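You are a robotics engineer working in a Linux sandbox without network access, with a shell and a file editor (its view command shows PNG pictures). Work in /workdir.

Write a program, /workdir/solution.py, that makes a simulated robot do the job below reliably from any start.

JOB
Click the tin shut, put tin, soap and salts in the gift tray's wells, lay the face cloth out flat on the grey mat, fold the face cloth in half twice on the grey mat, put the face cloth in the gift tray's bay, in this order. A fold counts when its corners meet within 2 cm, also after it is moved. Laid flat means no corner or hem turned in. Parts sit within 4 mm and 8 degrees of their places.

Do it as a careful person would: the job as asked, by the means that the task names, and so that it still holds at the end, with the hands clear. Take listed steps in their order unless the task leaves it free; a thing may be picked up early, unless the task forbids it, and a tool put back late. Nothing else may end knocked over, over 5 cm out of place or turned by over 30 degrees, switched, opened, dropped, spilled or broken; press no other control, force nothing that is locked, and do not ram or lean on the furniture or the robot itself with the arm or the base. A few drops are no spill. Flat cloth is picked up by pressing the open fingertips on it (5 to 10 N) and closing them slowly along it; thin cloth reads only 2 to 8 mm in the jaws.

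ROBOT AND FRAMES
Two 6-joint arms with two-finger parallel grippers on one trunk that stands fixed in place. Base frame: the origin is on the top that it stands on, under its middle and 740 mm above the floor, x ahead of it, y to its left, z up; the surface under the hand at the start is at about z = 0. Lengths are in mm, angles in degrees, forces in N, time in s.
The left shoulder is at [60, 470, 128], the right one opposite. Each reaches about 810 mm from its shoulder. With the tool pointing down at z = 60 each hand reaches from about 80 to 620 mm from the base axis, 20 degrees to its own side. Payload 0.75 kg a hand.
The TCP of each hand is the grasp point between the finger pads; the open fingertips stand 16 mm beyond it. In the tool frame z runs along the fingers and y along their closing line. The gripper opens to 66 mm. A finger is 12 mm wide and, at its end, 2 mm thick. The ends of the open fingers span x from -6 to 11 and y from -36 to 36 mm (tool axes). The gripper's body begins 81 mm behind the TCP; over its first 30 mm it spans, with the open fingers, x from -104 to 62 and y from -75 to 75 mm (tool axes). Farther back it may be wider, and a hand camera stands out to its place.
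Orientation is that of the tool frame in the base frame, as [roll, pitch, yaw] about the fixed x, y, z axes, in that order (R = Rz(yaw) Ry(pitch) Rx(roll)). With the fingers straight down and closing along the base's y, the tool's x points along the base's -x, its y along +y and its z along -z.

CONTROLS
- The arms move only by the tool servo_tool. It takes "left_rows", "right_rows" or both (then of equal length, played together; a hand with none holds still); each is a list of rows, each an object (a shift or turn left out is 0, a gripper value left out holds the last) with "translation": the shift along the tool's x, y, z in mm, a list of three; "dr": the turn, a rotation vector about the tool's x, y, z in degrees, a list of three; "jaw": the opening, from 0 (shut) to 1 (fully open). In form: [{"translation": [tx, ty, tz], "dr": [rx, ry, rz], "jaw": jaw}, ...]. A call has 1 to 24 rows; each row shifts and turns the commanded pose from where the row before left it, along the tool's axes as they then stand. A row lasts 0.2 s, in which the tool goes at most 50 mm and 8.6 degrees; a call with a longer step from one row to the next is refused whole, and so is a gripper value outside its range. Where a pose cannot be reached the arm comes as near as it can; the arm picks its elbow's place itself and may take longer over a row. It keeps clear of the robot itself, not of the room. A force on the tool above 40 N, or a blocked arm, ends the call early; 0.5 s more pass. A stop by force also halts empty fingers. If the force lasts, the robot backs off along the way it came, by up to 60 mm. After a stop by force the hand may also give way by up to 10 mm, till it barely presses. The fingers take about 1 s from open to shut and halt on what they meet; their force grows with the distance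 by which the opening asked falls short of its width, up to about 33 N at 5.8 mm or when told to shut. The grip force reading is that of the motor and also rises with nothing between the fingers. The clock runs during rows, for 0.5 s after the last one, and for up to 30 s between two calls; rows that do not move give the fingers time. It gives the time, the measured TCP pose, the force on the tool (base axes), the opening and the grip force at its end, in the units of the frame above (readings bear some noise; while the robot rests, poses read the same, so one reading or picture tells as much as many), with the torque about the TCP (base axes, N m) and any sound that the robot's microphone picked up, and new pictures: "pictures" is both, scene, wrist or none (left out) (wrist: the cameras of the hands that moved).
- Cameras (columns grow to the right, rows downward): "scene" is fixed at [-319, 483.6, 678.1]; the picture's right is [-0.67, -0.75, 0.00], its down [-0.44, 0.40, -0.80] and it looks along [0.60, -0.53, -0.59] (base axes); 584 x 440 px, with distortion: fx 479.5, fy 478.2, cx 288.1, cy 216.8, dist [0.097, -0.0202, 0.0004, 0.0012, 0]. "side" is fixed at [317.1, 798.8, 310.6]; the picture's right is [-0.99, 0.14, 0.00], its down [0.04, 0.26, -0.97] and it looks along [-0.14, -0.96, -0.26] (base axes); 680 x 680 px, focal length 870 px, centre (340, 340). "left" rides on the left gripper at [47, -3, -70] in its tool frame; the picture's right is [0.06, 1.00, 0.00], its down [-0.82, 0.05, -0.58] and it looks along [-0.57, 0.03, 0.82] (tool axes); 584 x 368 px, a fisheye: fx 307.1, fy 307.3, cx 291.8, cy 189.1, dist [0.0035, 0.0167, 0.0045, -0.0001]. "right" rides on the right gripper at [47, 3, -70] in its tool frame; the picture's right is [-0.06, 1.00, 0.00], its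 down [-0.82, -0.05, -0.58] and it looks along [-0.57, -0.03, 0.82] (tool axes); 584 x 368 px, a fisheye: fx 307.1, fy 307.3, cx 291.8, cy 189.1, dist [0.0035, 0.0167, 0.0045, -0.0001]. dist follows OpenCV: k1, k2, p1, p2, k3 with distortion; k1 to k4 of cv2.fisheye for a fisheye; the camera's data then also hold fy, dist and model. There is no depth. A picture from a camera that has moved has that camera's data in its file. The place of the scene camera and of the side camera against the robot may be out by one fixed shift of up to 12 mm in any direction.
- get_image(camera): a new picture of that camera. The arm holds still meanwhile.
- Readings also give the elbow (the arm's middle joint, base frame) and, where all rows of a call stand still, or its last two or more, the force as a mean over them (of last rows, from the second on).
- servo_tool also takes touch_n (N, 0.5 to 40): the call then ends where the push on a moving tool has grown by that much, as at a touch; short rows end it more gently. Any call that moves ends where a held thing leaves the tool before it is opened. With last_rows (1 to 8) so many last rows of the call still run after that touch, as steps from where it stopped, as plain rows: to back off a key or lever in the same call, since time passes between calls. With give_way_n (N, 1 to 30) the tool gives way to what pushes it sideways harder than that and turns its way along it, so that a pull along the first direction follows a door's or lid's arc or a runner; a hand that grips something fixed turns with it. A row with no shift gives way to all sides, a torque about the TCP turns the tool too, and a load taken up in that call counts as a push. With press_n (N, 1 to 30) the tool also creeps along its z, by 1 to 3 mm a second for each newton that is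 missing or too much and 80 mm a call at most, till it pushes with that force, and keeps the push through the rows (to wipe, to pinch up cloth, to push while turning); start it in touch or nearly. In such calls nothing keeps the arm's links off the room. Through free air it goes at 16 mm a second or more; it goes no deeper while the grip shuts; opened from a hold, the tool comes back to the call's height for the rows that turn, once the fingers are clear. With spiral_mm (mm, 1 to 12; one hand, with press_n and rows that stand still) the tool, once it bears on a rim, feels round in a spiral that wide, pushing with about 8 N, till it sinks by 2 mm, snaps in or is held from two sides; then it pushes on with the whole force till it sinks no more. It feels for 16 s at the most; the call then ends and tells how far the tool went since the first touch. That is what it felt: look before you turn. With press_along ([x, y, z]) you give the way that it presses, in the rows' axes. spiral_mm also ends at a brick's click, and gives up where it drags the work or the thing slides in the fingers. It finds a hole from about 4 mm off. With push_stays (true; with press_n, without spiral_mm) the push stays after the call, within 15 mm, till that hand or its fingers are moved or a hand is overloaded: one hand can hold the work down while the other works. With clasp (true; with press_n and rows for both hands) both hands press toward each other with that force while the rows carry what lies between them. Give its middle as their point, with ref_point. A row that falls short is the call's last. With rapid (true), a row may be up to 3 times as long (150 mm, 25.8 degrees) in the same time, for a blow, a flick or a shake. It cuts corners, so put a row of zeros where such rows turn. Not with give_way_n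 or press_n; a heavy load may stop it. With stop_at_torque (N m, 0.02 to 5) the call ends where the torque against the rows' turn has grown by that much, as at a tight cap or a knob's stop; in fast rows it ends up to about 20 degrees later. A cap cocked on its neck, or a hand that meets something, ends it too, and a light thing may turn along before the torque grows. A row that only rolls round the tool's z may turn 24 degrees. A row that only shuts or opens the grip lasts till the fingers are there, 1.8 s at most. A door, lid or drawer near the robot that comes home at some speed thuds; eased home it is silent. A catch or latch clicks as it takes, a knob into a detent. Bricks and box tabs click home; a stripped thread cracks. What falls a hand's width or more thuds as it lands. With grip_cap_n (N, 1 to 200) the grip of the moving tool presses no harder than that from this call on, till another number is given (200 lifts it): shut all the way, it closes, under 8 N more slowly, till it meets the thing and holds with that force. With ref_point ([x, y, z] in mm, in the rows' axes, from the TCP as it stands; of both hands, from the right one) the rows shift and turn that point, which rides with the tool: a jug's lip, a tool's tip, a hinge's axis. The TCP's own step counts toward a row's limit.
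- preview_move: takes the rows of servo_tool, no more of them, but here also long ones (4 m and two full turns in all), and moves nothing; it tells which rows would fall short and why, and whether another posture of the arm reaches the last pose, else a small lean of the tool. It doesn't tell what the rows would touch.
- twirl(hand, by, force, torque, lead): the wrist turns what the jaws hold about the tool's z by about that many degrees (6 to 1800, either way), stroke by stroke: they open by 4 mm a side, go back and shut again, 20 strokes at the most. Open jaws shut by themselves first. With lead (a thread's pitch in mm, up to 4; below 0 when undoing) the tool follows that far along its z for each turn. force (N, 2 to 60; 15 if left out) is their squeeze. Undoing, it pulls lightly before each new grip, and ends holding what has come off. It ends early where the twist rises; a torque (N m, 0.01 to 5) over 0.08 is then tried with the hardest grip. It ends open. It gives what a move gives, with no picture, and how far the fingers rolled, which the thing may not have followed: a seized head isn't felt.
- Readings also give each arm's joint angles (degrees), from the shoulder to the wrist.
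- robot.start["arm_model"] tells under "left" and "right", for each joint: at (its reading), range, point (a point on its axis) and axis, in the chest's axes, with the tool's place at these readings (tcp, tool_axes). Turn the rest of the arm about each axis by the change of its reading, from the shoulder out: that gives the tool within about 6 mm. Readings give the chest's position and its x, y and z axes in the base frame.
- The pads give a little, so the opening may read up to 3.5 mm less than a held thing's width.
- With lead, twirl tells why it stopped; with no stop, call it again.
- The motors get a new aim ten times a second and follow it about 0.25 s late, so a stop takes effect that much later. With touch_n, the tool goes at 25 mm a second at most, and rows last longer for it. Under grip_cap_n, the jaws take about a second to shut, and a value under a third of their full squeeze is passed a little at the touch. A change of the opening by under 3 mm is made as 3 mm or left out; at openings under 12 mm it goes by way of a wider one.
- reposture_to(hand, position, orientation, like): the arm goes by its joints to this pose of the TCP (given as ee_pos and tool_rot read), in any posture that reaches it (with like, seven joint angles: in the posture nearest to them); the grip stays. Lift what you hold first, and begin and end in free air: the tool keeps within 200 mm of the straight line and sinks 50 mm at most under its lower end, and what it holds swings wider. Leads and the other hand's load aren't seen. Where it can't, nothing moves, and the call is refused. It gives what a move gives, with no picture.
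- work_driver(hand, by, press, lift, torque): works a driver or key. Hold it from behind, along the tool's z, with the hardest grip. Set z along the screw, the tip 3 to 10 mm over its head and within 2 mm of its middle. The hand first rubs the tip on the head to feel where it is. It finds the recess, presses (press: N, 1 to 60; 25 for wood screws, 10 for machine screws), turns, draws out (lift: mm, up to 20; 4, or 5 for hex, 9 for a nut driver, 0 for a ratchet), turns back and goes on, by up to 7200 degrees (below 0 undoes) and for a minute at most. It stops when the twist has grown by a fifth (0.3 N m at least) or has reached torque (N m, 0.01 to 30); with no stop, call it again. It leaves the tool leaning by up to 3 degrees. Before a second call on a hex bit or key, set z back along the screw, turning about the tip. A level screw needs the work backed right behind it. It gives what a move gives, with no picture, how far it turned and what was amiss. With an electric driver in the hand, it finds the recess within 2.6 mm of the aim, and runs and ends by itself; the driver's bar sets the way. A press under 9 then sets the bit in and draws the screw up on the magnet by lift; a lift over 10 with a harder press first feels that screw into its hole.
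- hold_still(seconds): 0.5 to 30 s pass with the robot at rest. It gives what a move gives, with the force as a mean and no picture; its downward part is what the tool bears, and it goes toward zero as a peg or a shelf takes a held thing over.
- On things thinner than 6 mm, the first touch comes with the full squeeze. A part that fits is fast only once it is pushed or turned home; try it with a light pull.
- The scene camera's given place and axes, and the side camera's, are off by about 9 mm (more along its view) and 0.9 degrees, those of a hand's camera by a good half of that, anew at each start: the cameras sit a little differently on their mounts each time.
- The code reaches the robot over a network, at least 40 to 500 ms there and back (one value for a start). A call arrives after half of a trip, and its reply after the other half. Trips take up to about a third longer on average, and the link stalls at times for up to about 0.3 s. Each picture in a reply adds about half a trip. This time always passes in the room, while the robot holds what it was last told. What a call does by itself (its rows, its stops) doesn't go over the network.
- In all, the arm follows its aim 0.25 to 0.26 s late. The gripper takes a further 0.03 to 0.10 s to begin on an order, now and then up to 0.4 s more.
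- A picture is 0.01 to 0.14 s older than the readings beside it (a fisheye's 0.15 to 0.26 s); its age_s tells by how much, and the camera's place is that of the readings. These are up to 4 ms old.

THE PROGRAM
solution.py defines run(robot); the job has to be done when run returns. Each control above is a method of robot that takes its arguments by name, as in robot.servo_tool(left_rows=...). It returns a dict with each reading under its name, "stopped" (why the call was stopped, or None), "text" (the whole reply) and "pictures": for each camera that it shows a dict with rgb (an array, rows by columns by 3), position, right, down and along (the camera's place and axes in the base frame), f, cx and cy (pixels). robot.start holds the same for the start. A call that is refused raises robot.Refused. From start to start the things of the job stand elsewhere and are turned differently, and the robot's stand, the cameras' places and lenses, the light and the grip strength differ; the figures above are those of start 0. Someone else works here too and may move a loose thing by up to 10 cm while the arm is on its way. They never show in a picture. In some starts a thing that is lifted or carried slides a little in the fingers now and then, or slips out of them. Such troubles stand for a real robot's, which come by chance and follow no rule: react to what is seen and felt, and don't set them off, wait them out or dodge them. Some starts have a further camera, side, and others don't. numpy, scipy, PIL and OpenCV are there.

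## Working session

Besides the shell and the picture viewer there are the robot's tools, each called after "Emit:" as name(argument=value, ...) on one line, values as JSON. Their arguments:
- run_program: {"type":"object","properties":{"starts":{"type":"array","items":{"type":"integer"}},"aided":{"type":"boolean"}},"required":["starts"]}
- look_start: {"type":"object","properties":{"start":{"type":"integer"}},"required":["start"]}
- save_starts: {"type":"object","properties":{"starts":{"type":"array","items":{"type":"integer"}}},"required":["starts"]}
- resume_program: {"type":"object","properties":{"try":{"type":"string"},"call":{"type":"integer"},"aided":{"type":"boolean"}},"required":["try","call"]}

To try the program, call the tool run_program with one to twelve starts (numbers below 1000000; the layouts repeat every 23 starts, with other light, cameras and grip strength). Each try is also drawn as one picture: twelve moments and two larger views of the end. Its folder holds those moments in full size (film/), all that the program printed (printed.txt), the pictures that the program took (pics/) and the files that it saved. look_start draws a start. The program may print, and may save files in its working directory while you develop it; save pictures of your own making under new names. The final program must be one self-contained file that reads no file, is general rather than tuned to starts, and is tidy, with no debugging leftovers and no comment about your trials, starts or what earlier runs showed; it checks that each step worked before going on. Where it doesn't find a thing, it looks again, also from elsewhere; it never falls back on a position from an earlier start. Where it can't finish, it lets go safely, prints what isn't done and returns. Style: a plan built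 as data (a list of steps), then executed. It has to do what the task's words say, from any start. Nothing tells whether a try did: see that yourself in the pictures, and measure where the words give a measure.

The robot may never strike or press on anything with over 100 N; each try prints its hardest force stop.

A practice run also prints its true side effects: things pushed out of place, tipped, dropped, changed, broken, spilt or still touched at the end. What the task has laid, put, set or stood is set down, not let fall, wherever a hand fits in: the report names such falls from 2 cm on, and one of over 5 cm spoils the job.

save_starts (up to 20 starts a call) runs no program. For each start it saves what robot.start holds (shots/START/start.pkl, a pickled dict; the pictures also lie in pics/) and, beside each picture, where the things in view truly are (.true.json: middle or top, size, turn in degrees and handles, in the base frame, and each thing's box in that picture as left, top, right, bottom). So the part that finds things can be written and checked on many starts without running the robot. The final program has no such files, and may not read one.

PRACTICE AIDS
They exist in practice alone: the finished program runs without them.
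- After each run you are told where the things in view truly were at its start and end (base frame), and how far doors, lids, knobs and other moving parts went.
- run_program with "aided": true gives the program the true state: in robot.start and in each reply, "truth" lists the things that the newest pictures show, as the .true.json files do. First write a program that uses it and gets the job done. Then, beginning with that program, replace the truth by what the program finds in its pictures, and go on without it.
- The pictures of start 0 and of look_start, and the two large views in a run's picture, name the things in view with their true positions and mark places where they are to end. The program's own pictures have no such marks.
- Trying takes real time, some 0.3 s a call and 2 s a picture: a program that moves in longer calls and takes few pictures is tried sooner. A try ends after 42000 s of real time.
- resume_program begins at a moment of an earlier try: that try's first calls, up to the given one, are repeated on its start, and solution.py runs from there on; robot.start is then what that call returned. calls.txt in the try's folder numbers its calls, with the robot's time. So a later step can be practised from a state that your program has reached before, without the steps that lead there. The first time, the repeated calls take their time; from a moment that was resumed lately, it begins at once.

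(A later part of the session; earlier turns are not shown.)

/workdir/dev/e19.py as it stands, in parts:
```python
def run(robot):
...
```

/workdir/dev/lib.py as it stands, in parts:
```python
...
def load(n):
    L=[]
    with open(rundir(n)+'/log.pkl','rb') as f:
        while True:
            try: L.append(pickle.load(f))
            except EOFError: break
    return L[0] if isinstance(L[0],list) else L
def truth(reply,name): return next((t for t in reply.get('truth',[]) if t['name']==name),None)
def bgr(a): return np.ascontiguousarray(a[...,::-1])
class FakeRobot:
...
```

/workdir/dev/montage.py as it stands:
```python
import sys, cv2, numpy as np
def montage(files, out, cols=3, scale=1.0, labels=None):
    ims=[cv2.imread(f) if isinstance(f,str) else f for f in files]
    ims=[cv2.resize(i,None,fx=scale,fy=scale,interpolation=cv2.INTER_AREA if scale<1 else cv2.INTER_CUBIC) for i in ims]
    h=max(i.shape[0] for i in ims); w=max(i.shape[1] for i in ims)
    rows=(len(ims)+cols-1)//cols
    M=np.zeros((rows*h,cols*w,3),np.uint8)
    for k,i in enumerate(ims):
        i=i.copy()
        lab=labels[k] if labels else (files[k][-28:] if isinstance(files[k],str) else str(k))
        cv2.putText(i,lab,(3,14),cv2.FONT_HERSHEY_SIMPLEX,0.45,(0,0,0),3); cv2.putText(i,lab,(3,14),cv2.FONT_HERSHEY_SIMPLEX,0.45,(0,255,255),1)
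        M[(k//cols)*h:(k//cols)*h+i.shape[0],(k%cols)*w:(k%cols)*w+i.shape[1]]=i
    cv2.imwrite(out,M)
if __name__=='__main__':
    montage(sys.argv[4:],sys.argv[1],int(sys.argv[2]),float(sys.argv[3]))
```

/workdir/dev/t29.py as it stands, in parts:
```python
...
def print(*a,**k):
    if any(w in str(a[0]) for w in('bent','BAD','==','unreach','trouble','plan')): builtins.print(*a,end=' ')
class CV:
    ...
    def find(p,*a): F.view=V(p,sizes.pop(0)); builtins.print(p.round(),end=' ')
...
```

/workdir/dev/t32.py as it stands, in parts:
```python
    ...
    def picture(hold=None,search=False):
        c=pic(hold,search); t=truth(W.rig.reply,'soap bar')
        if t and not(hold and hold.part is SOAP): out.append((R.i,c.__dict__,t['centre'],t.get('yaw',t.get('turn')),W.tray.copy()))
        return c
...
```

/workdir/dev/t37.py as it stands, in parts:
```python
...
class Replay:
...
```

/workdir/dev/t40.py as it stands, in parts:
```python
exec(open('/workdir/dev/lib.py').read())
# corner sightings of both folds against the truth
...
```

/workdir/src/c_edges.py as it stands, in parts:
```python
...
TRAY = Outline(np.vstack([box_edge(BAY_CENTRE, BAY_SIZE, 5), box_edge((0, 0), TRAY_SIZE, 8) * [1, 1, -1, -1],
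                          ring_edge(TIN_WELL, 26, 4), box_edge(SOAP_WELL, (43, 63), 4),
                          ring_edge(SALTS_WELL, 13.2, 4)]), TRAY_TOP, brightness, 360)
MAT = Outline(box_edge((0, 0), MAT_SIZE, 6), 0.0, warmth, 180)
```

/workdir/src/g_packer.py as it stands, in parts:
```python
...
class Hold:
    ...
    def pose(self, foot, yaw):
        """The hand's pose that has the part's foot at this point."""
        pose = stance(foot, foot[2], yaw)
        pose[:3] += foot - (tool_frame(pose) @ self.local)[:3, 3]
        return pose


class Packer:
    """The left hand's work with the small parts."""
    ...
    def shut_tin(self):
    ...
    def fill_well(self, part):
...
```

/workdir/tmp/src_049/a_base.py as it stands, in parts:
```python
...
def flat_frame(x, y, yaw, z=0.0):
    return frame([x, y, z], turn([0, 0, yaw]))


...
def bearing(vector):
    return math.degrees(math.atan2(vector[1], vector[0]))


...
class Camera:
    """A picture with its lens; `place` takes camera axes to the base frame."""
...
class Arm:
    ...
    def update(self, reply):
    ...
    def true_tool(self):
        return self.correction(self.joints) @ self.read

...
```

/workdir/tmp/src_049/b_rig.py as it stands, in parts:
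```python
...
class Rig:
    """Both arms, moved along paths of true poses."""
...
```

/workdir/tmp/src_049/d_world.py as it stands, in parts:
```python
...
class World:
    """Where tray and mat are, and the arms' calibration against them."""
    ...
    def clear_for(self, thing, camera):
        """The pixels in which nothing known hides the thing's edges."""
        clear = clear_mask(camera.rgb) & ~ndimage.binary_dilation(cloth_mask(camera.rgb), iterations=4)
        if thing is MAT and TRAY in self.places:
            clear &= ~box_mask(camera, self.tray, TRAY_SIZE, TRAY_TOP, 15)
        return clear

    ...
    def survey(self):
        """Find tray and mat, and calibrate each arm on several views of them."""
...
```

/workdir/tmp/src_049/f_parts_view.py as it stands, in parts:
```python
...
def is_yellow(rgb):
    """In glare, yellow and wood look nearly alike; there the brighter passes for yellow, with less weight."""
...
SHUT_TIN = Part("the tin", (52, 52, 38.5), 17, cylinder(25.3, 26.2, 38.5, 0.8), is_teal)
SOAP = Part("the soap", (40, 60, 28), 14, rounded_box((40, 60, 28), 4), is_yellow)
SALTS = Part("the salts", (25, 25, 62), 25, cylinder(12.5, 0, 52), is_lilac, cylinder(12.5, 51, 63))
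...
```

```bash
cd /workdir && cat dev/pics.py dev/lib.py; cut -c1-200 runs/050_start74/trace.txt | tail -32; python3 dev/pics.py 050_start74 right 4 0.6
```

```text
import sys,glob; sys.path.insert(0,'/workdir/dev')
from montage import montage
import cv2,os
# usage: pics.py run pattern cols scale [first [last]] [crop x0,y0,x1,y1]
d=glob.glob('/workdir/runs/%03d_*'%int(sys.argv[1]))[0]
fs=sorted(f for p in sys.argv[2].split(',') for f in glob.glob(d+'/pics/*_'+p+'.png'))
a=int(sys.argv[5]) if len(sys.argv)>5 else 0; b=int(sys.argv[6]) if len(sys.argv)>6 else 9999
fs=[f for f in fs if a<=int(os.path.basename(f).split('_')[0])<=b]
ims=[cv2.imread(f) for f in fs]
if len(sys.argv)>7:
    x0,y0,x1,y1=map(int,sys.argv[7].split(',')); ims=[i[y0:y1,x0:x1] for i in ims]
montage(ims,'/workdir/tmp/m1.png',int(sys.argv[3]),float(sys.argv[4]),[os.path.basename(f)[:-4] for f in fs]); print(len(fs))
import os
if os.path.exists('/workdir/tmp/m1.png'): os.remove('/workdir/tmp/m1.png')
import sys,glob,pickle,json; sys.path.insert(0,'/workdir/dev')
for _f in sorted(glob.glob('/workdir/src/[a-y]_*.py')): exec(compile(open(_f).read(),_f,'exec'))
from montage import montage
np.set_printoptions(suppress=True,linewidth=200,precision=2)
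def rundir(n): return glob.glob('/workdir/runs/%03d_*'%n)[0] if isinstance(n,int) else n
def load(n):
    L=[]
    with open(rundir(n)+'/log.pkl','rb') as f:
        while True:
            try: L.append(pickle.load(f))
            except EOFError: break
    return L[0] if isinstance(L[0],list) else L
def truth(reply,name): return next((t for t in reply.get('truth',[]) if t['name']==name),None)
def bgr(a): return np.ascontiguousarray(a[...,::-1])
class FakeRobot:
    def __init__(s,start): s.start=start
def read_cal(path):
    return eval([l for l in open(path+'/trace.txt') if l.startswith('CAL')][-1][4:])
def cam_of(L,k,side,cal):
    arm=Arm(side,L[0]['out']); o,m=cal[side[0].upper()]; arm.offsets=np.array(o); arm.mount=np.array(m); arm.update(L[k]['out'])
    c=Camera(L[k]['out']['pictures'][side]); c.place=arm.true_tool()@arm.mount; return c
def draw_view(v,im=None):
    c=v.camera; im=bgr(c.rgb).copy() if im is None else im
    for p,o in zip(c.pixels(raised(v.outline,3)),v.open): 
        x,y=np.round(p).astype(int)
        if 0<=y<im.shape[0] and 0<=x<im.shape[1]: im[y,x]=(0,255,0) if o else (0,0,255)
    for k in v.corners():
        a,b=np.round(c.pixels(raised([k.point,k.inside(30)],3))).astype(int); cv2.line(im,tuple(a),tuple(b),(255,0,0),1); cv2.putText(im,'%.1f'%k.flaw,tuple(a),0,.45,(255,255,255),1)
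    return im
#2 t4.9 w13 L [252.7 166.3 345.3] F[-6.  6. -8.] g66.1/0 ['left'] 
   adjust 1 chi 0.09 0.7 [-0.  -0.2 -0.2  1.9  0.8  0.4  0.1  0.3 -2.7  0.   0.   0.   0.   0.  -0.  -0.  -0.   0.  -0.  -0.  -0.   0.  -0.   0. ] [289.8 226.1]
#3 t9.1 w23 L [298.5 210.6 260.8] F[ 6. -5.  4.] g66.1/0 ['left'] 
   adjust 2 chi 0.15 0.8 [ 0.  -0.1 -0.3  1.7 -0.2  2.  -1.8 -3.6 -3.7  0.2  0.1 -0.   0.  -0.   0.  -0.  -0.  -0.   0.  -0.  -0.  -0.   0.   0. ] [288.1 220.4]
#4 t13.3 w31 L [230.6 213.4 158.3] F[0. 0. 2.] g66.1/0 ['left'] 
   adjust 3 chi 0.20 0.9 [-0.  -0.1 -0.1  1.9 -0.4  1.9 -0.5 -4.3 -4.6  0.2  0.  -0.1 -0.  -0.   0.   0.  -0.   0.   0.   0.   0.   0.  -0.  -0. ] [286.6 219.1]
   adjust 4 chi 0.33 1.4 [ 0.  -0.   0.2  1.6 -0.8  2.8 -0.8 -2.2 -6.7  0.4 -0.3  0.1  0.   0.   0.  -0.  -0.   0.   0.  -0.   0.   0.  -0.  -0. ] [287.9 220. ]
#5 t17.9 w47 L [276.1 292.5 135. ] F[ 5. -5.  2.] g66.1/0 ['left'] 
   adjust 5 chi 0.41 2.4 [ 0.   0.1  0.1  1.9 -0.8  3.  -0.5 -2.5 -6.7  0.2 -0.4  0.1 -0.  -0.   0.   0.   0.   0.  -0.   0.  -0.   0.  -0.  -0. ] [287.4 218.7]
   adjust 6 chi 0.43 2.1 [ 0.   0.1  0.1  1.9 -0.8  3.1 -0.5 -2.3 -6.7  0.3 -0.4  0.1 -0.   0.   0.   0.   0.   0.  -0.  -0.  -0.  -0.   0.  -0. ] [287.5 218.7]
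#6 t22.3 w61 L [343.9 224.9 233.6] F[-5.  4. -5.] g66.1/0 ['left'] 
   adjust 7 chi 0.41 2.3 [ 0.   0.1  0.1  1.9 -0.8  3.  -0.5 -2.4 -6.7  0.3 -0.4  0.1 -0.  -0.  -0.   0.   0.  -0.  -0.  -0.  -0.  -0.  -0.  -0. ] [287.2 218.7]
#7 t26.6 w72 R [ 186.9 -163.5  342.4] F[-2. -3. -3.] g66.1/0 ['right'] 
#8 t32.4 w87 L [272.7 430.8 237.4] F[ 5. -1.  4.] g66.1/0  
#9 t33.2 w89 L [272.2 429.1 237.1] F[3. 0. 4.] g66.1/0  
#10 t35.0 w95 R [211.4 -54.9 344.2] F[-3. -7. -6.] g66.1/0 ['right'] 
#11 t41.0 w108 R [ 202.9 -106.3  349. ] F[3. 7. 5.] g66.1/0  
#12 t46.2 w123 R [ 191.7 -163.2  347.3] F[1. 4. 4.] g66.1/0 ['right'] 
#13 t48.5 w130 R [219.3 -35.9 345.6] F[-2. -8. -7.] g66.1/0 ['right'] 
#14 t54.3 w143 R [ 262.2 -135.3  349.5] F[3. 6. 6.] g66.1/0  
#15 t59.7 w157 R [ 298.  -244.9  346.2] F[4. 3. 4.] g66.1/0  
#16 t60.8 w161 R [ 297.6 -243.   344.1] F[-3. -4. -4.] g66.1/0 ['right'] 
#17 t63.3 w169 R [213.  -61.2 345.7] F[-4. -6. -6.] g66.1/0 ['right'] 
#18 t65.0 w175 R [246.4 -43.4 345.2] F[-4. -7. -6.] g66.1/0 ['right'] 
#19 t66.8 w181 R [198.1 -49.  345.5] F[5. 9. 6.] g66.1/0 ['right'] 
#20 t72.7 w194 R [ 237.2 -245.3  351.2] F[3. 6. 4.] g66.1/0  
#21 t76.1 w205 R [ 257.3 -351.1  346.2] F[3. 3. 4.] g66.1/0 ['right'] 
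#22 t80.0 w214 R [231.8 -51.6 341.6] F[-2. -7. -6.] g66.1/0 ['right'] 
! trouble the grey mat was not found
#23 t85.8 w228 R [ 265.6 -346.2  258.8] F[5. 3. 2.] g66.1/0  
#24 t87.8 w232 R [ 272.8 -423.1  234.5] F[0. 0. 2.] g66.1/0  
#25 t88.8 w235 L [273.1 428.8 236.1] F[-4.  1. -4.] g66.1/0  Traceback (most recent call last):
  File "/workdir/dev/pics.py", line 5, in <module>
    d=glob.glob('/workdir/runs/%03d_*'%int(sys.argv[1]))[0]
                                       ~~~^^^^^^^^^^^^^
ValueError: invalid literal for int() with base 10: '050_start74'
```

```bash
cd /workdir && cat > dev/pics.py <<'E'
import sys,glob; sys.path.insert(0,'/workdir/dev')
from montage import montage
import cv2,os
# usage: pics.py run[:start] pattern cols scale [first [last]] [crop x0,y0,x1,y1]
r=sys.argv[1].split(':'); d=glob.glob('/workdir/runs/%03d_start%s'%(int(r[0]),r[1] if r[1:] else '*'))[0]
fs=sorted(f for p in sys.argv[2].split(',') for f in glob.glob(d+'/pics/*_'+p+'.png'))
a=int(sys.argv[5]) if len(sys.argv)>5 else 0; b=int(sys.argv[6]) if len(sys.argv)>6 else 9999
fs=[f for f in fs if a<=int(os.path.basename(f).split('_')[0])<=b]
ims=[cv2.imread(f) for f in fs]
if len(sys.argv)>7:
    x0,y0,x1,y1=map(int,sys.argv[7].split(',')); ims=[i[y0:y1,x0:x1] for i in ims]
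montage(ims,'/workdir/tmp/m1.png',int(sys.argv[3]),float(sys.argv[4]),[os.path.basename(f)[:-4] for f in fs]); print(len(fs))
E
python3 dev/pics.py 50:74 right 4 0.6
```

```text
11
```

View /workdir/tmp/m1.png

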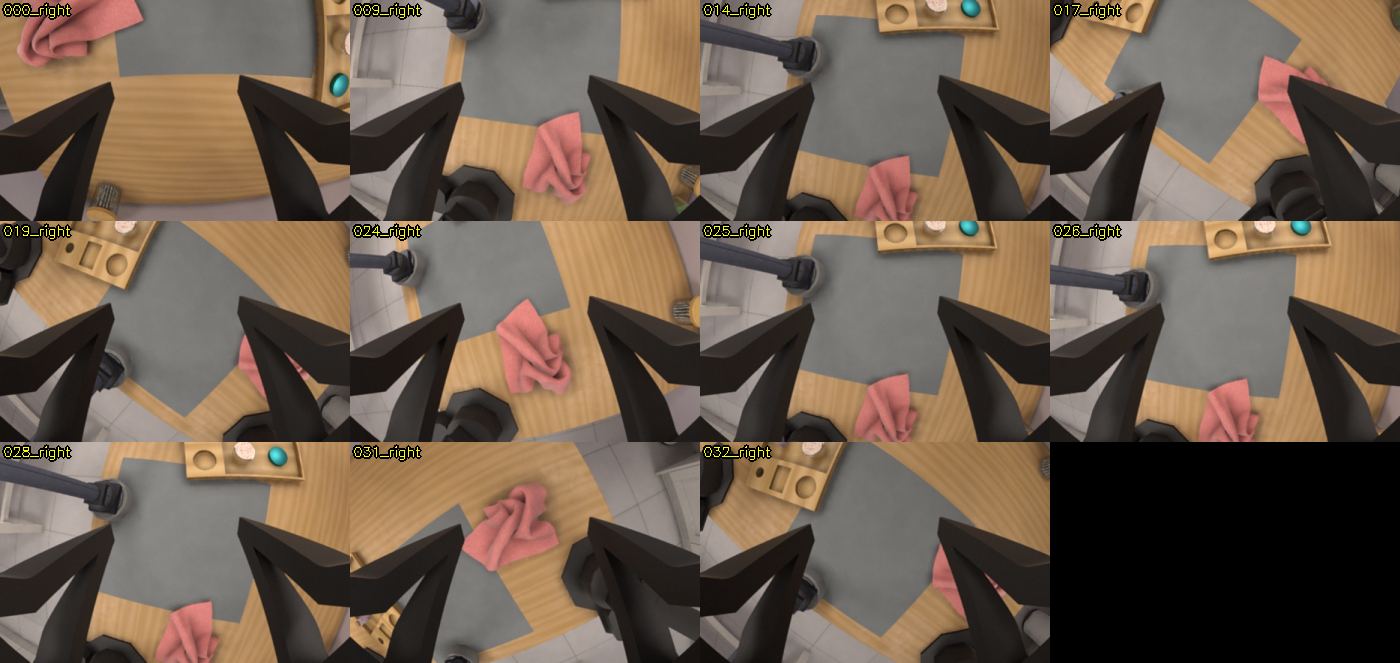

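```bash
cd /workdir && cat > dev/t41.py <<'E'
exec(open('/workdir/dev/lib.py').read())
d='/workdir/runs/050_start74'; L=load(d); rig=Rig(FakeRobot(L[0]['out'])); W=World(rig)
W.places[TRAY]=flat_frame(287.2,218.7,105)
for k,r in enumerate(L):
    if k and 'right' in (r['out'].get('pictures') or {}):
        rig.right.update(r['out']); c=Camera(r['out']['pictures']['right']); c.place=rig.right.true_tool()@rig.right.mount
        f=MAT.find(c,W.clear_for(MAT,c)); p=c.place@f.local
        print(k,f.agreed,len(MAT.edges),'%.2f'%f.share,p[:3,3],bearing(p[:,0]))
E
python3 dev/t41.py; for s in 74 ; do grep -c . runs/050_start$s/trace.txt; done; for d in runs/050_* runs/042_*; do echo -n "$(grep -m1 -n 'adjust 9' $d/trace.txt | cut -d: -f1) "; done
```

```text
7 91 238 0.96 [216.33 -60.83  -1.98] 176.60914116640404
10 104 238 0.98 [205.82 -55.05  -1.59] 176.65795003499287
12 115 238 0.99 [215.73 -44.06  11.59] 177.5443936730382
13 116 238 0.98 [207.15 -41.97   6.22] 177.28008770457777
16 101 238 0.93 [213.79 -67.69 -13.3 ] 176.79678169811442
17 106 238 0.96 [206.42 -55.52  -1.9 ] 176.70053817878542
18 111 238 0.98 [204.29 -54.26  -4.28] 176.56317533231916
19 105 238 0.99 [205.99 -54.91  -1.03] 176.64635367643731
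21 105 238 0.94 [230.6  -59.63   0.75] 177.76580369445554
22 117 238 0.98 [208.36 -43.14   5.49] 177.36252066019696
34
18 18  24 24 24 18 18 19 18 18 18 18 24 18 32 24 18 24 18 18 18 18 18 
```

```bash
cd /workdir && for s in 75 72 83; do echo S$s; grep -E '^! +(sheet|place|draw)|corners|cloth \[' runs/050_start$s/trace.txt | cut -c1-190 | head -16; done; grep -E '^!|spot|felt|down|in jaws' runs/050_start88/trace.txt | cut -c1-150 | tail -62
```

```text
S75
   corners [(array([ 174., -459.]), 34, 2.4), (array([ 206., -294.]), -34, 4.3), (array([ 334., -370.]), -153, 4.6), (array([ 307., -515.]), 108, 4.8), (array([ 301., -261.]), -124, 5.1)]
   cloth [[315, -331, 3], [406, -282, 4], [443, -16, 3], [200, -145, 4]] 0.66 41.0
!  sheet 0.65 [305. 289. 220. 160.] 55.3 True <0.66 [103 269 275 219]>
   corners [(array([ 192., -145.]), -17, 2.5), (array([ 302., -338.]), 72, 3.8), (array([ 374., -325.]), 132, 4.2), (array([438., -12.]), -123, 4.2)]
   corners [(array([ 192., -145.]), -17, 2.5), (array([ 302., -338.]), 72, 3.8), (array([ 374., -325.]), 132, 4.2), (array([438., -12.]), -123, 4.2)]
   cloth [[107, -323, 3], [379, -326, 4], [404, -61, 3], [134, -58, 4]] 0.98 8.0
!  sheet 0.95 [270. 271. 277. 280.] 8.7 True <0.98 [272 266 270 266]>
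!  place [-35.  54.] 1 36
!  draw [172. -72.] [-27.  42.]
   cloth [[90, -287, 3], [363, -307, 4], [388, -32, 3], [112, -19, 4]] 1.0 9.0
!  sheet 0.99 [281. 276. 279. 277.] 5.4 True <1.00 [274 276 276 269]>
!  place [-20.  23.] 4 19
!  draw [127. -34.] [-7.  8.]
   cloth [[86, -282, 3], [360, -304, 4], [386, -29, 3], [109, -11, 4]] 1.0 7.0
!  sheet 1.00 [280. 279. 282. 282.] 5.1 True <1.00 [275 276 278 272]>
!  place [-16.  21.] 4 16
S72
   corners [(array([ 199., -624.]), 44, 1.7), (array([ 292., -413.]), -112, 2.4), (array([ 204., -458.]), -28, 3.8)]
   cloth [[381, -384, 3], [450, -278, 4], [423, -11, 3], [205, -174, 7]] 0.74 38.0
!  sheet 0.72 [260. 289. 273. 197.] 36.0 True <0.74 [126 268 272 274]>
   corners [(array([ 389., -386.]), 96, 1.7), (array([ 216., -177.]), -11, 2.1), (array([436., -10.]), -110, 2.8)]
   corners [(array([ 389., -386.]), 96, 1.7), (array([ 216., -177.]), -11, 2.1), (array([436., -10.]), -110, 2.8)]
   cloth [[83, -315, 3], [359, -301, 4], [355, -29, 3], [80, -38, 7]] 1.0 7.0
!  sheet 0.93 [272. 278. 278. 276.] 54.7 True <1.00 [276 272 275 277]>
   corners [(array([ 91., -38.]), -44, 2.1), (array([ 366., -303.]), 134, 2.5), (array([369., -29.]), -132, 2.9), (array([ 139., -313.]), 50, 4.3), (array([ 117., -261.]), 168, 5.5)]
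!  draw [ 168. -250.] [-44. -54.]
!  draw [ 309. -181.] [ 88. 109.]
   cloth [[174, -308, 3], [437, -239, 4], [385, 25, 3], [118, -42, 7]] 0.98 9.0
!  sheet 0.96 [273. 279. 273. 272.] 3.8 True <0.98 [272 269 275 272]>
!  place [-75. -40.] 14 62
   corners [(array([ 184., -309.]), 58, 1.7), (array([128., -41.]), -33, 1.8), (array([ 447., -242.]), 150, 2.4), (array([397.,  25.]), -121, 3.1)]
   cloth [[81, -310, 3], [356, -298, 4], [349, -23, 3], [74, -35, 7]] 1.0 7.0
!  sheet 0.98 [277. 275. 276. 278.] 4.5 True <1.00 [275 275 275 275]>
S83
   corners [(array([ 236., -470.]), 52, 2.0), (array([ 290., -244.]), -104, 3.0), (array([ 213., -299.]), -15, 3.6), (array([ 374., -483.]), 120, 4.6)]
   cloth [[332, -344, 3], [416, -279, 4], [437, -13, 3], [209, -165, 4]] 0.63 47.0
!  sheet 0.62 [301. 291. 216. 157.] 58.8 True <0.63 [106 267 274 217]>
   corners [(array([ 201., -162.]), -15, 2.6), (array([ 390., -325.]), 142, 4.6), (array([435.,  -9.]), -116, 4.8)]
   corners [(array([ 201., -162.]), -15, 2.6), (array([ 390., -325.]), 142, 4.6), (array([435.,  -9.]), -116, 4.8)]
   cloth [[55, -270, 3], [200, -282, 4], [362, -69, 3], [93, 4, 4]] 0.8 32.0
!  sheet 0.80 [276. 290. 282. 205.] 44.3 True <0.80 [145 268 279 277]>
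   corners [(array([  52., -271.]), 37, 1.9), (array([362., -69.]), -154, 2.2), (array([ 198., -286.]), 71, 2.9)]
!  draw [ 235. -249.] [ 101. -234.]
!  draw [ 224. -198.] [-75. 174.]
   cloth [[30, -207, 3], [255, -356, 4], [402, -130, 3], [173, 27, 4]] 1.0 7.0
!  sheet 0.98 [270. 283. 282. 275.] 4.1 True <1.00 [270 270 278 274]>
!  place [ 2. 32.] 33 68
!  draw [ 352. -118.] [92. 32.]
   cloth [[106, -178, 3], [335, -323, 4], [490, -97, 3], [255, 54, 4]] 1.0 7.0
!  sheet 1.00 [277. 282. 285. 278.] 3.8 True <1.00 [271 274 279 276]>
   spot the salts 0.92 [51.5 15.7  6. ]
   spot the soap 0.36 [-36.8  92.7  24. ]
   spot the lid 0.93 [-47.4 -84.8   6. ]
   spot the open tin 0.72 [-50.6  12.9   6. ]
   spot the salts 0.77 [50.7 15.4  6. ]
   spot the soap 0.33 [ 42.7 196.9   0. ]
   spot the lid 0.93 [-47.5 -84.5   6. ]
   spot the open tin 0.97 [-50.   12.1   6. ]
   spot the salts 0.76 [50.7 15.2  6. ]
   spot the soap 0.94 [ 49.1 -81.9   6. ]
   spot the lid 0.98 [-47.3 -84.9   6. ]
   spot the lid 0.95 [-47.3 -83.8   6. ]
   in jaws 0.98 [ 0.9  0.  -1.5] 50.8
   in jaws 0.98 [-0.1  0.   0.2] 50.8
   spot the open tin 0.97 [-49.6  12.5   6. ]
   in jaws 0.98 [-0.1 -0.   0.1] 50.8
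   felt [-0.1 -1.2 -4.  -0.1  0.  -0.2] [ 3.  -6.5 -1.8]
   down [-0.   0.4 -6.6 -0.2 -0.  -0.1] [-0.3  2.1  0.7]
   spot the tin 0.97 [-51.1  11.9   6. ]
   spot the tin 0.94 [-51.2  11.8   6. ]
   in jaws 0.98 [ 0.8  0.2 -1.6] 49.4
   in jaws 0.97 [ 0.1 -0.1  0.2] 49.4
   felt [-0.3 -0.1 -3.8  0.1 -0.  -0. ] [-0.1 -6.2 -1.3]
   down [ -0.4  -0.3 -11.6   0.1  -0.1  -0.2] [ 0.  -0.5  9.8]
!  sits the tin 0.97 [-0.6 -0.1  1.2] 0.0
   spot the soap 0.91 [ 47.9 -83.1   6. ]
   spot the soap 0.90 [ 48. -82.   6.]
   in jaws 0.94 [-2.2  0.   0.9] 39.2
   in jaws 0.75 [ 0.3  0.  -0.2] 39.2
   in jaws 0.77 [-0.1 -0.3  1.8] 39.2
! again the soap
   spot the salts 0.81 [50.2 13.5  6. ]
   spot the soap 0.85 [-25.7 -66.3   6. ]
   spot the soap 0.49 [-24.6 -65.6   6. ]
! again the soap
   spot the salts 0.82 [50.1 13.6  6. ]
   spot the soap 0.81 [-25.8 -66.6   6. ]
   spot the soap 0.58 [ 209.8 -258.5    0. ]
! again the soap
   spot the salts 0.82 [50.1 13.6  6. ]
   spot the soap 0.53 [ 186.9 -290.4    0. ]
   spot the salts 0.89 [50.  15.8  6. ]
   spot the soap 0.84 [-25.9 -63.1   6. ]
   spot the soap 0.18 [ 186.9 -116.9   -0. ]
! again the soap
   spot the salts 0.84 [50.1 13.6  6. ]
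   spot the soap 0.80 [-25.8 -66.4   6. ]
   spot the salts 0.90 [49.9 15.8  6. ]
   spot the soap 0.81 [-26.2 -62.6   6. ]
   spot the soap 0.39 [-24.7 -65.9   6. ]
! again the soap
   spot the salts 0.83 [50.2 13.5  6. ]
   spot the soap 0.80 [-27.4 -73.9   6. ]
   spot the soap 0.60 [-24.6 -64.1   6. ]
   spot the soap 0.75 [-24.4 -64.9   6. ]
   in jaws 0.93 [0.9 0.1 0.1] 39.2
   in jaws 0.77 [-2.4  0.   0.4] 39.2
   felt [-0.2 -1.5 -1.2 -0.2 -0.1 -0.5] [-0.1 -5.1  3.1]
   in jaws 0.74 [ 0.2  0.1 -0.6] 39.2
   in jaws 0.79 [ 2.7  0.1 -0.2] 39.2
! again the soap
! trouble the soap did not go into the well
```

```bash
cd /workdir && ls runs/050_start88/pics | grep left | tr '\n' ' ' | cut -c1-900; echo; grep -n -A22 'sits the tin' runs/050_start88/trace.txt | cut -c1-170; python3 dev/pics.py 50:88 left 4 0.6 60 125
```

```text
000_left.json 000_left.png 002_left.json 002_left.png 003_left.json 003_left.png 005_left.json 005_left.png 006_left.json 006_left.png 008_left.json 008_left.png 026_left.json 026_left.png 027_left.json 027_left.png 029_left.json 029_left.png 030_left.json 030_left.png 034_left.json 034_left.png 037_left.json 037_left.png 038_left.json 038_left.png 042_left.json 042_left.png 043_left.json 043_left.png 045_left.json 045_left.png 049_left.json 049_left.png 051_left.json 051_left.png 052_left.json 052_left.png 068_left.json 068_left.png 069_left.json 069_left.png 074_left.json 074_left.png 075_left.json 075_left.png 084_left.json 084_left.png 085_left.json 085_left.png 087_left.json 087_left.png 091_left.json 091_left.png 092_left.json 092_left.png 094_left.json 094_left.png 099_left.json 099_left.png 101_left.json 101_left.png 103_left.json 103_left.png 104_left.json 104_left.png 106_left.

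134:!  sits the tin 0.97 [-0.6 -0.1  1.2] 0.0
135-#63 t187.2 w549 L [200.4 310.9  98.3] F[-1.  0.  4.] g64.4/0 ['left'] 
136-   tray 80 0.67 [ 1. -0.]
137-   spot the soap 0.91 [ 47.9 -83.1   6. ]
138-#64 t189.0 w553 L [204.1 306.5  60. ] F[ 1. -0.  4.] g64.4/0 ['left'] 
139-   tray 50 0.53 [0.1 0.1]
140-   spot the soap 0.90 [ 48. -82.   6.]
141-#65 t190.2 w557 L [201.4 306.9  52.8] F[1. 1. 4.] g60.4/0  
142-#66 t191.3 w560 L [202.2 305.7  46.5] F[ 0. -1.  5.] g60.4/0  
143-#67 t192.3 w562 L [202.2 306.   40.8] F[ 0. -0.  4.] g60.4/0  
144-#68 t194.0 w569 L [201.9 306.5  40.4] F[ 1. -1.  5.] g39.2/26 ['left'] 
145-   in jaws 0.94 [-2.2  0.   0.9] 39.2
146-#69 t198.2 w587 L [ 44.9 199.4  72. ] F[ 1.  6. -1.] g39.2/26 ['left'] 
147-   in jaws 0.75 [ 0.3  0.  -0.2] 39.2
148-   tray 40 0.22 [-147.   -90.6]
149-   tray 34 0.26 [-0.3 -0. ]
150-   tray 34 0.26 [-0.3 -0. ]
151-   tray 34 0.26 [-0.3 -0. ]
152-   tray 28 0.14 [ 95.6 -24.4]
153-#70 t202.6 w604 L [211.8 236.1  70.5] F[-2.  4. -1.] g39.2/26 ['left'] 
154-   in jaws 0.77 [-0.1 -0.3  1.8] 39.2
155-#71 t204.2 w609 L [212.  231.7  48.4] F[1. 0. 4.] g39.2/26  
156-#72 t205.2 w613 L [211.6 232.4  40.5] F[-1.  1.  9.] g39.2/26  
25
```

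View /workdir/tmp/m1.png

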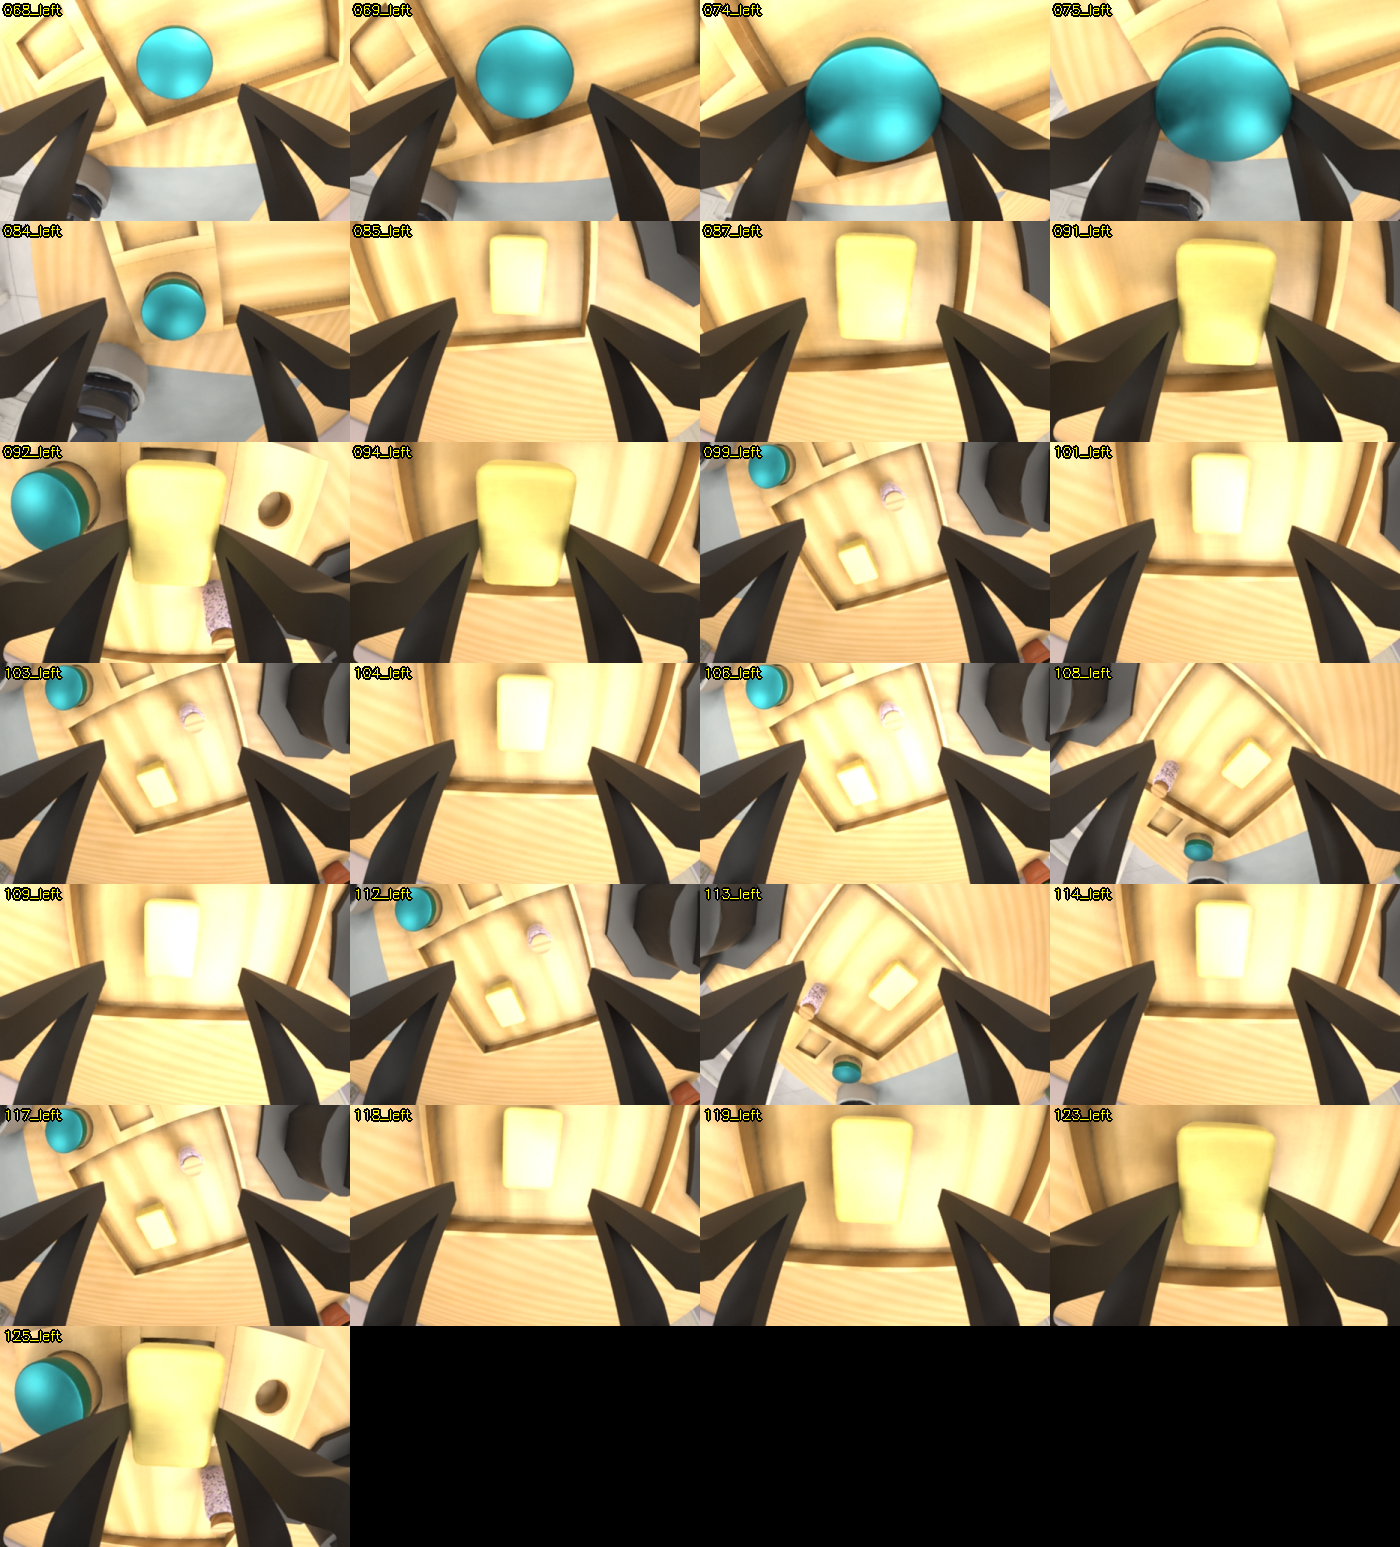

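```bash
cd /workdir && cat > dev/t42.py <<'E'
exec(open('/workdir/dev/lib.py').read())
ims=[]
for n in (101,104,109,114,92,106):
    rgb=cv2.imread('/workdir/runs/050_start88/pics/%03d_left.png'%n)[...,::-1]
    y=is_yellow(rgb); g=lambda a:cv2.cvtColor(np.clip(a,0,255).astype(np.uint8),cv2.COLOR_GRAY2BGR)
    ims+=[bgr(rgb)[:220,150:450],g(255*y)[:220,150:450],g(rgb[...,2])[:220,150:450],g((rgb[...,1].astype(int)-200)*4.6)[:220,150:450]]
    if n in(104,109): print(rgb[70,200:380:8].T)
montage(ims,'/workdir/tmp/m1.png',4,1.0)
E
python3 dev/t42.py; cat dev/t37.py dev/t38.py | head -70
```

```text
[[255 255 250 233 215 183 255 255 254 255 255 255 255 255 255 255 255 255 254 254 254 254 255]
 [224 215 199 184 169 139 255 255 254 254 255 255 255 255 255 255 255 250 254 254 255 254 255]
 [146 139 126 115 103  80 171 224 227 231 235 239 243 248 252 253 245 179 191 203 206 208 211]]
[[255 255 254 234 207 239 255 255 254 254 254 255 255 255 255 255 255 255 255 255 254 255 255]
 [231 223 203 184 158 209 255 255 254 254 254 255 255 255 255 255 255 255 255 255 255 255 254]
 [149 142 127 113  93 117 217 240 244 247 250 255 255 255 255 255 244 194 209 222 223 224 226]]
exec(open('/workdir/dev/lib.py').read())
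# replay logged runs and keep every in_jaws / spot input in tmp/jaws.pkl
import builtins
class Replay:
    def __init__(s,L): s.L=[r for r in L[1:] if r['name']!='get_image']; s.start=L[0]['out']; s.i=0
    def __getattr__(s,name):
        def call(**kw):
            r=s.L[s.i]; s.i+=1
            if {k:len(v) for k,v in kw.items() if 'rows' in k}.keys()!={k:len(v) for k,v in r['kw'].items() if 'rows' in k}.keys() or kw.get('pictures')!=r['kw'].get('pictures'): raise EOFError
            return r['out']
        return call
def print(*a,**k): pass
N={LID:'LID',TIN:'TIN',SHUT_TIN:'SHUT_TIN',SOAP:'SOAP',SALTS:'SALTS'}; J=[];S=[]
old=Packer.in_jaws; olds=Packer.spot
def new(s,part,local):
    r=old(s,part,local); J.append(dict(run=d[-11:],i=R.i,part=N[part],pic=s.rig.reply['pictures']['left'],mount=s.arm.mount,local=local,seen=r,first=part in s.places,tool=s.arm.true_tool(),truth=s.rig.reply.get('truth'))); return r
def news(s,part,camera,hold=None):
    if s.arm.pose()[2]>130 and not(S and S[-1]['i']==R.i and S[-1]['run']==d[-11:]): S.append(dict(run=d[-11:],i=R.i,pic=s.rig.reply['pictures']['left'],place=camera.place,tray=s.world.tray,truth=s.rig.reply.get('truth'),parts=[N[p] for p in s.places]))
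    return olds(s,part,camera,hold)
Packer.in_jaws=new; Packer.spot=news
for d in sys.argv[2:]:
    R=Replay(load(d)); W=World(Rig(R)); P=Packer(W)
    try: W.survey(); P.shut_tin(); P.fill_well(SHUT_TIN); P.fill_well(SOAP); P.fill_well(SALTS)
    except (EOFError,Trouble,IndexError) as e: builtins.print(d[-11:],'END',R.i,repr(e))
pickle.dump((J,S),open(sys.argv[1],'wb')); builtins.print(len(J),len(S))
exec(open('/workdir/dev/lib.py').read())
J=sum((pickle.load(open('/workdir/tmp/jaws_%s.pkl'%k,'rb'))[0] for k in 'ab'),[]); G=globals()
ims=[];labs=[]
for j in J:
    part=G[j['part']]; c=Camera(j['pic']); c.place=j['mount']; v=PartView(part,c)
    if j['first']: nominal=j['local']
    place,score=v.near(nominal,rises=True); j['fit']=(place-nominal)[:3,3]; j['score']=score
    if len(sys.argv)>1 and (score<0.92 or norm(j['fit'][[0,2]])>2.5): print(j['run'],j['i'],j['part'],j['first'],'%.2f'%score,j['fit'])
    if score<0.92 and len(ims)<12:
        im=bgr(c.rgb).copy(); im[~v.clear]=im[~v.clear]//2+[90,0,90]
        for p in c.pixels(carry(place,v.rim(place)[0])): cv2.circle(im,tuple(np.round(p).astype(int)),1,(0,0,255),-1)
        ims.append(im[30:290,160:420]); labs.append('%s %d %.2f'%(j['run'][-7:],j['i'],score))
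for name in ('LID','SHUT_TIN','SOAP','SALTS'):
    for first in (True,False):
        F=np.array([j['fit'] for j in J if j['part']==name and j['first']==first and j['score']>0.92]); print(name,first,len(F),np.median(F,0),F.std(0))
if ims: montage(ims,'/workdir/tmp/m1.png',6,1.0,labs)
```

View /workdir/tmp/m1.png

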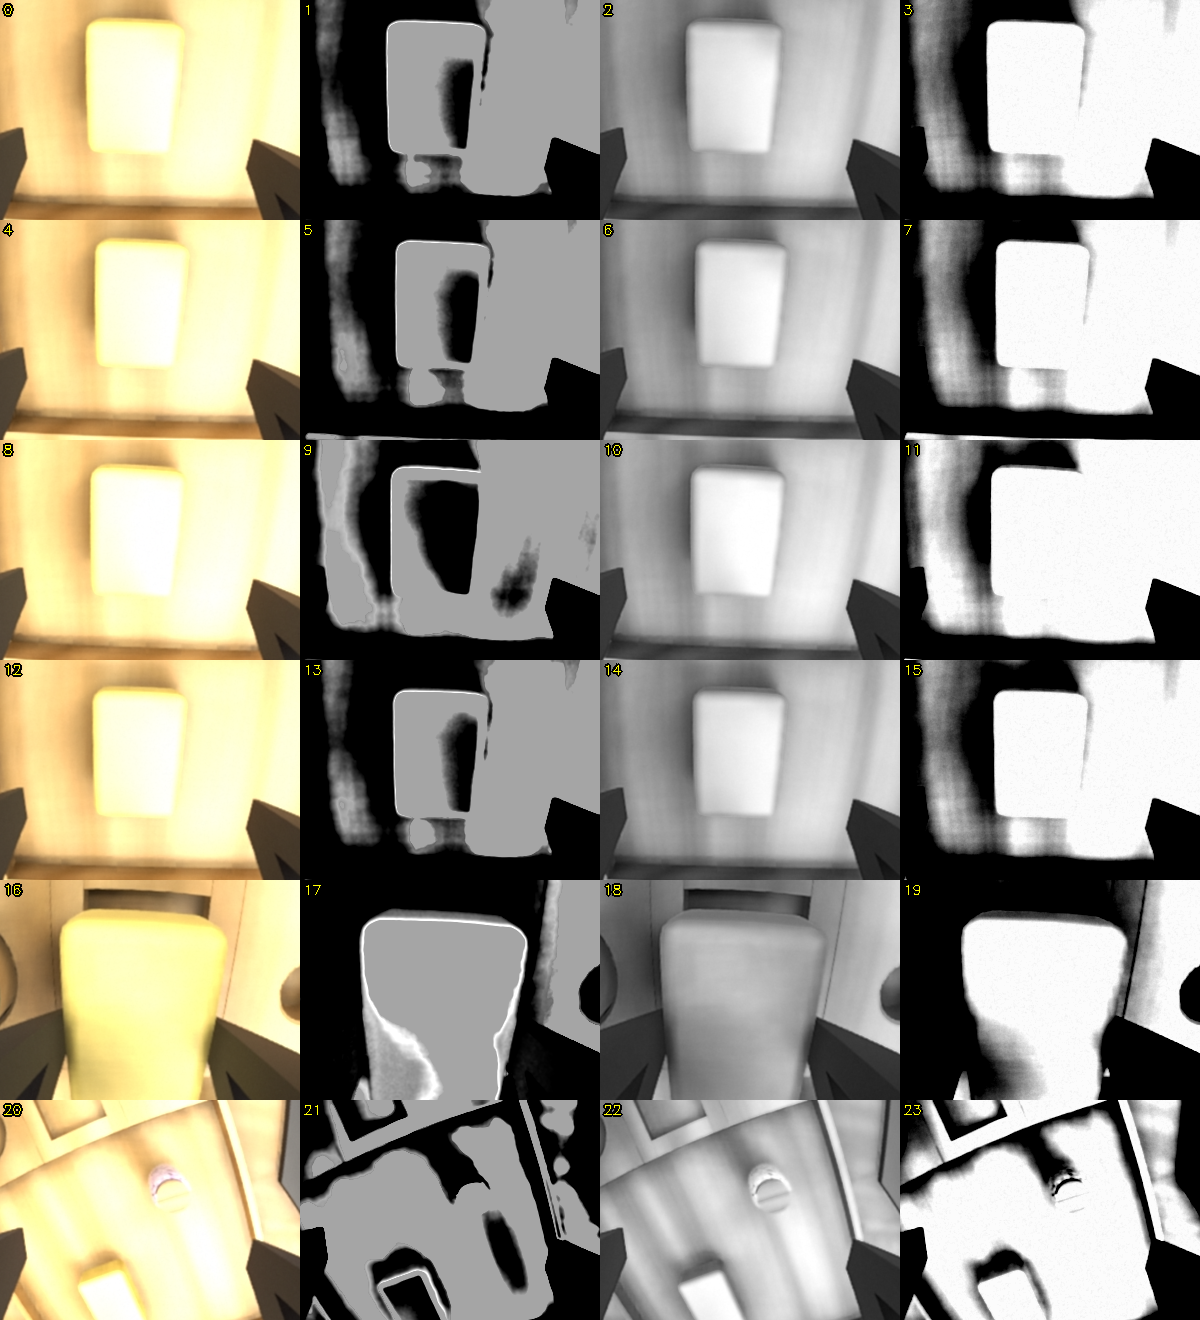

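```bash
cd /workdir && cat > dev/t43.py <<'E'
exec(open('/workdir/dev/lib.py').read())
# replay logged runs; keep the inputs of spot (soap) and follow_tray
import builtins,zlib
src=open('/workdir/dev/t37.py').read(); exec(src[src.index('class Replay'):src.index('N={')])
S=[];T=[]
olds=Packer.spot; oldt=World.follow_tray
def pk(c): 
    c=copy.copy(c); c.rgb=cv2.imencode('.png',c.rgb)[1]; return vars(c)
def news(s,part,camera,hold=None,least=.55):
    if part is SOAP: S.append(dict(run=d[-11:],i=R.i,cam=pk(camera),prior=s.places.get(part),tray=s.world.tray,truth=truth(s.rig.reply,'soap bar'),z=s.arm.pose()[2]))
    return olds(s,part,camera,hold,least)
def newt(s,camera,hidden=False,search=False):
    before=s.tray; r=oldt(s,camera,hidden,search)
    T.append(dict(run=d[-11:],i=R.i,cam=pk(camera),prior=before,after=s.tray,hidden=np.packbits(hidden) if np.ndim(hidden) else None,ok=r)); return r
Packer.spot=news; World.follow_tray=newt
for d in sys.argv[2:]:
    R=Replay(load(d)); W=World(Rig(R)); P=Packer(W)
    try: W.survey(); P.shut_tin(); P.fill_well(SHUT_TIN); P.fill_well(SOAP); P.fill_well(SALTS)
    except (EOFError,Trouble,IndexError) as e: builtins.print(d[-11:],'END',R.i,repr(e))
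pickle.dump((S,T),open(sys.argv[1],'wb')); builtins.print(len(S),len(T))
E
export OMP_NUM_THREADS=1 OPENBLAS_NUM_THREADS=1
(python3 dev/t43.py tmp/fit_a.pkl runs/050_start{88,69,72,75,77,79} > tmp/a.txt 2>&1 &
python3 dev/t43.py tmp/fit_b.pkl runs/050_start{80,82,83,85,87} > tmp/b.txt 2>&1; wait); cat tmp/a.txt tmp/b.txt
for s in 69 79 83; do echo S$s; grep -E '^!|spot|felt|down|in jaws|  tray' runs/050_start$s/trace.txt | cut -c1-110 | grep -B9 '! again' | head -24; done
```

```text
050_start88 END 106 Trouble('the soap did not go into the well')
44 125
20 86
S69
   down [ -0.   -0.5 -11.6   0.1   0.1  -0.4] [ 0.  -0.2  2.1]
   tray 106 1.00 [0.1 0.2]
!  sits the tin 0.97 [-0.2  0.6  1.5] 0.0
   tray 197 0.86 [0.  0.4]
   spot the soap 0.97 [ 48.  -82.3   6. ]
   tray 119 0.76 [0.2 0.4]
   spot the soap 0.97 [ 47.9 -81.7   6. ]
   in jaws 0.97 [ 0.7 -0.1  0.9] 39.3
   in jaws 0.47 [  4.4  31.4 104.9] 0.0
! again the soap
--
   spot the soap 0.97 [ 1.5 65.6 24. ]
   in jaws 0.96 [-0.7 -0.1  0.8] 39.3
   in jaws 0.97 [0.1 0.  0.2] 39.3
   tray 36 0.55 [-0.3  0. ]
   felt [ 0.4  0.3 -6.2 -0.1 -0.1  0.2] [ 3.6 -9.  -1.9]
   down [ 0.2  0.1 -6.3  0.2  0.1 -0.1] [ 0.  -0.9 13.2]
   in jaws 0.97 [ 0.3 -0.   3.8] 39.3
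   tray 36 0.56 [-0.2  0.2]
   in jaws 0.97 [-0.2 -0.  -0. ] 39.3
! again the soap
S79
   tray 140 0.87 [ 0.5 -0.3]
   spot the salts 0.94 [50.7 13.6  6. ]
   tray 107 0.86 [0.1 0.3]
   spot the salts 0.88 [50.4 13.8  6. ]
   in jaws 0.94 [ 0.6  0.2 -3. ] 23.5
   in jaws 0.92 [-0.2  0.   2.7] 23.5
   tray 20 0.56 [-0.9 -0.4]
   tray 19 0.53 [-0.9 -0.4]
   in jaws 0.96 [ 0.1  0.  -1.8] 23.5
! again the salts
S83
   down [-0.1 -0.8 -9.7  0.2  0.2 -0.1] [0.9 0.  1.6]
   tray 124 0.98 [ 0.8 -0.4]
!  sits the tin 0.97 [0.9 0.1 1.8] 0.0
   tray 108 0.81 [ 1.1 -0.3]
   spot the soap 0.97 [ 48.1 -82.    6. ]
   tray 76 0.77 [0.2 0.2]
   spot the soap 0.97 [ 48.  -81.9   6. ]
   in jaws 0.98 [-0.2  0.2  0.8] 39.0
   in jaws 0.26 [ 11.6   5.6 -10. ] 0.0
! again the soap
```

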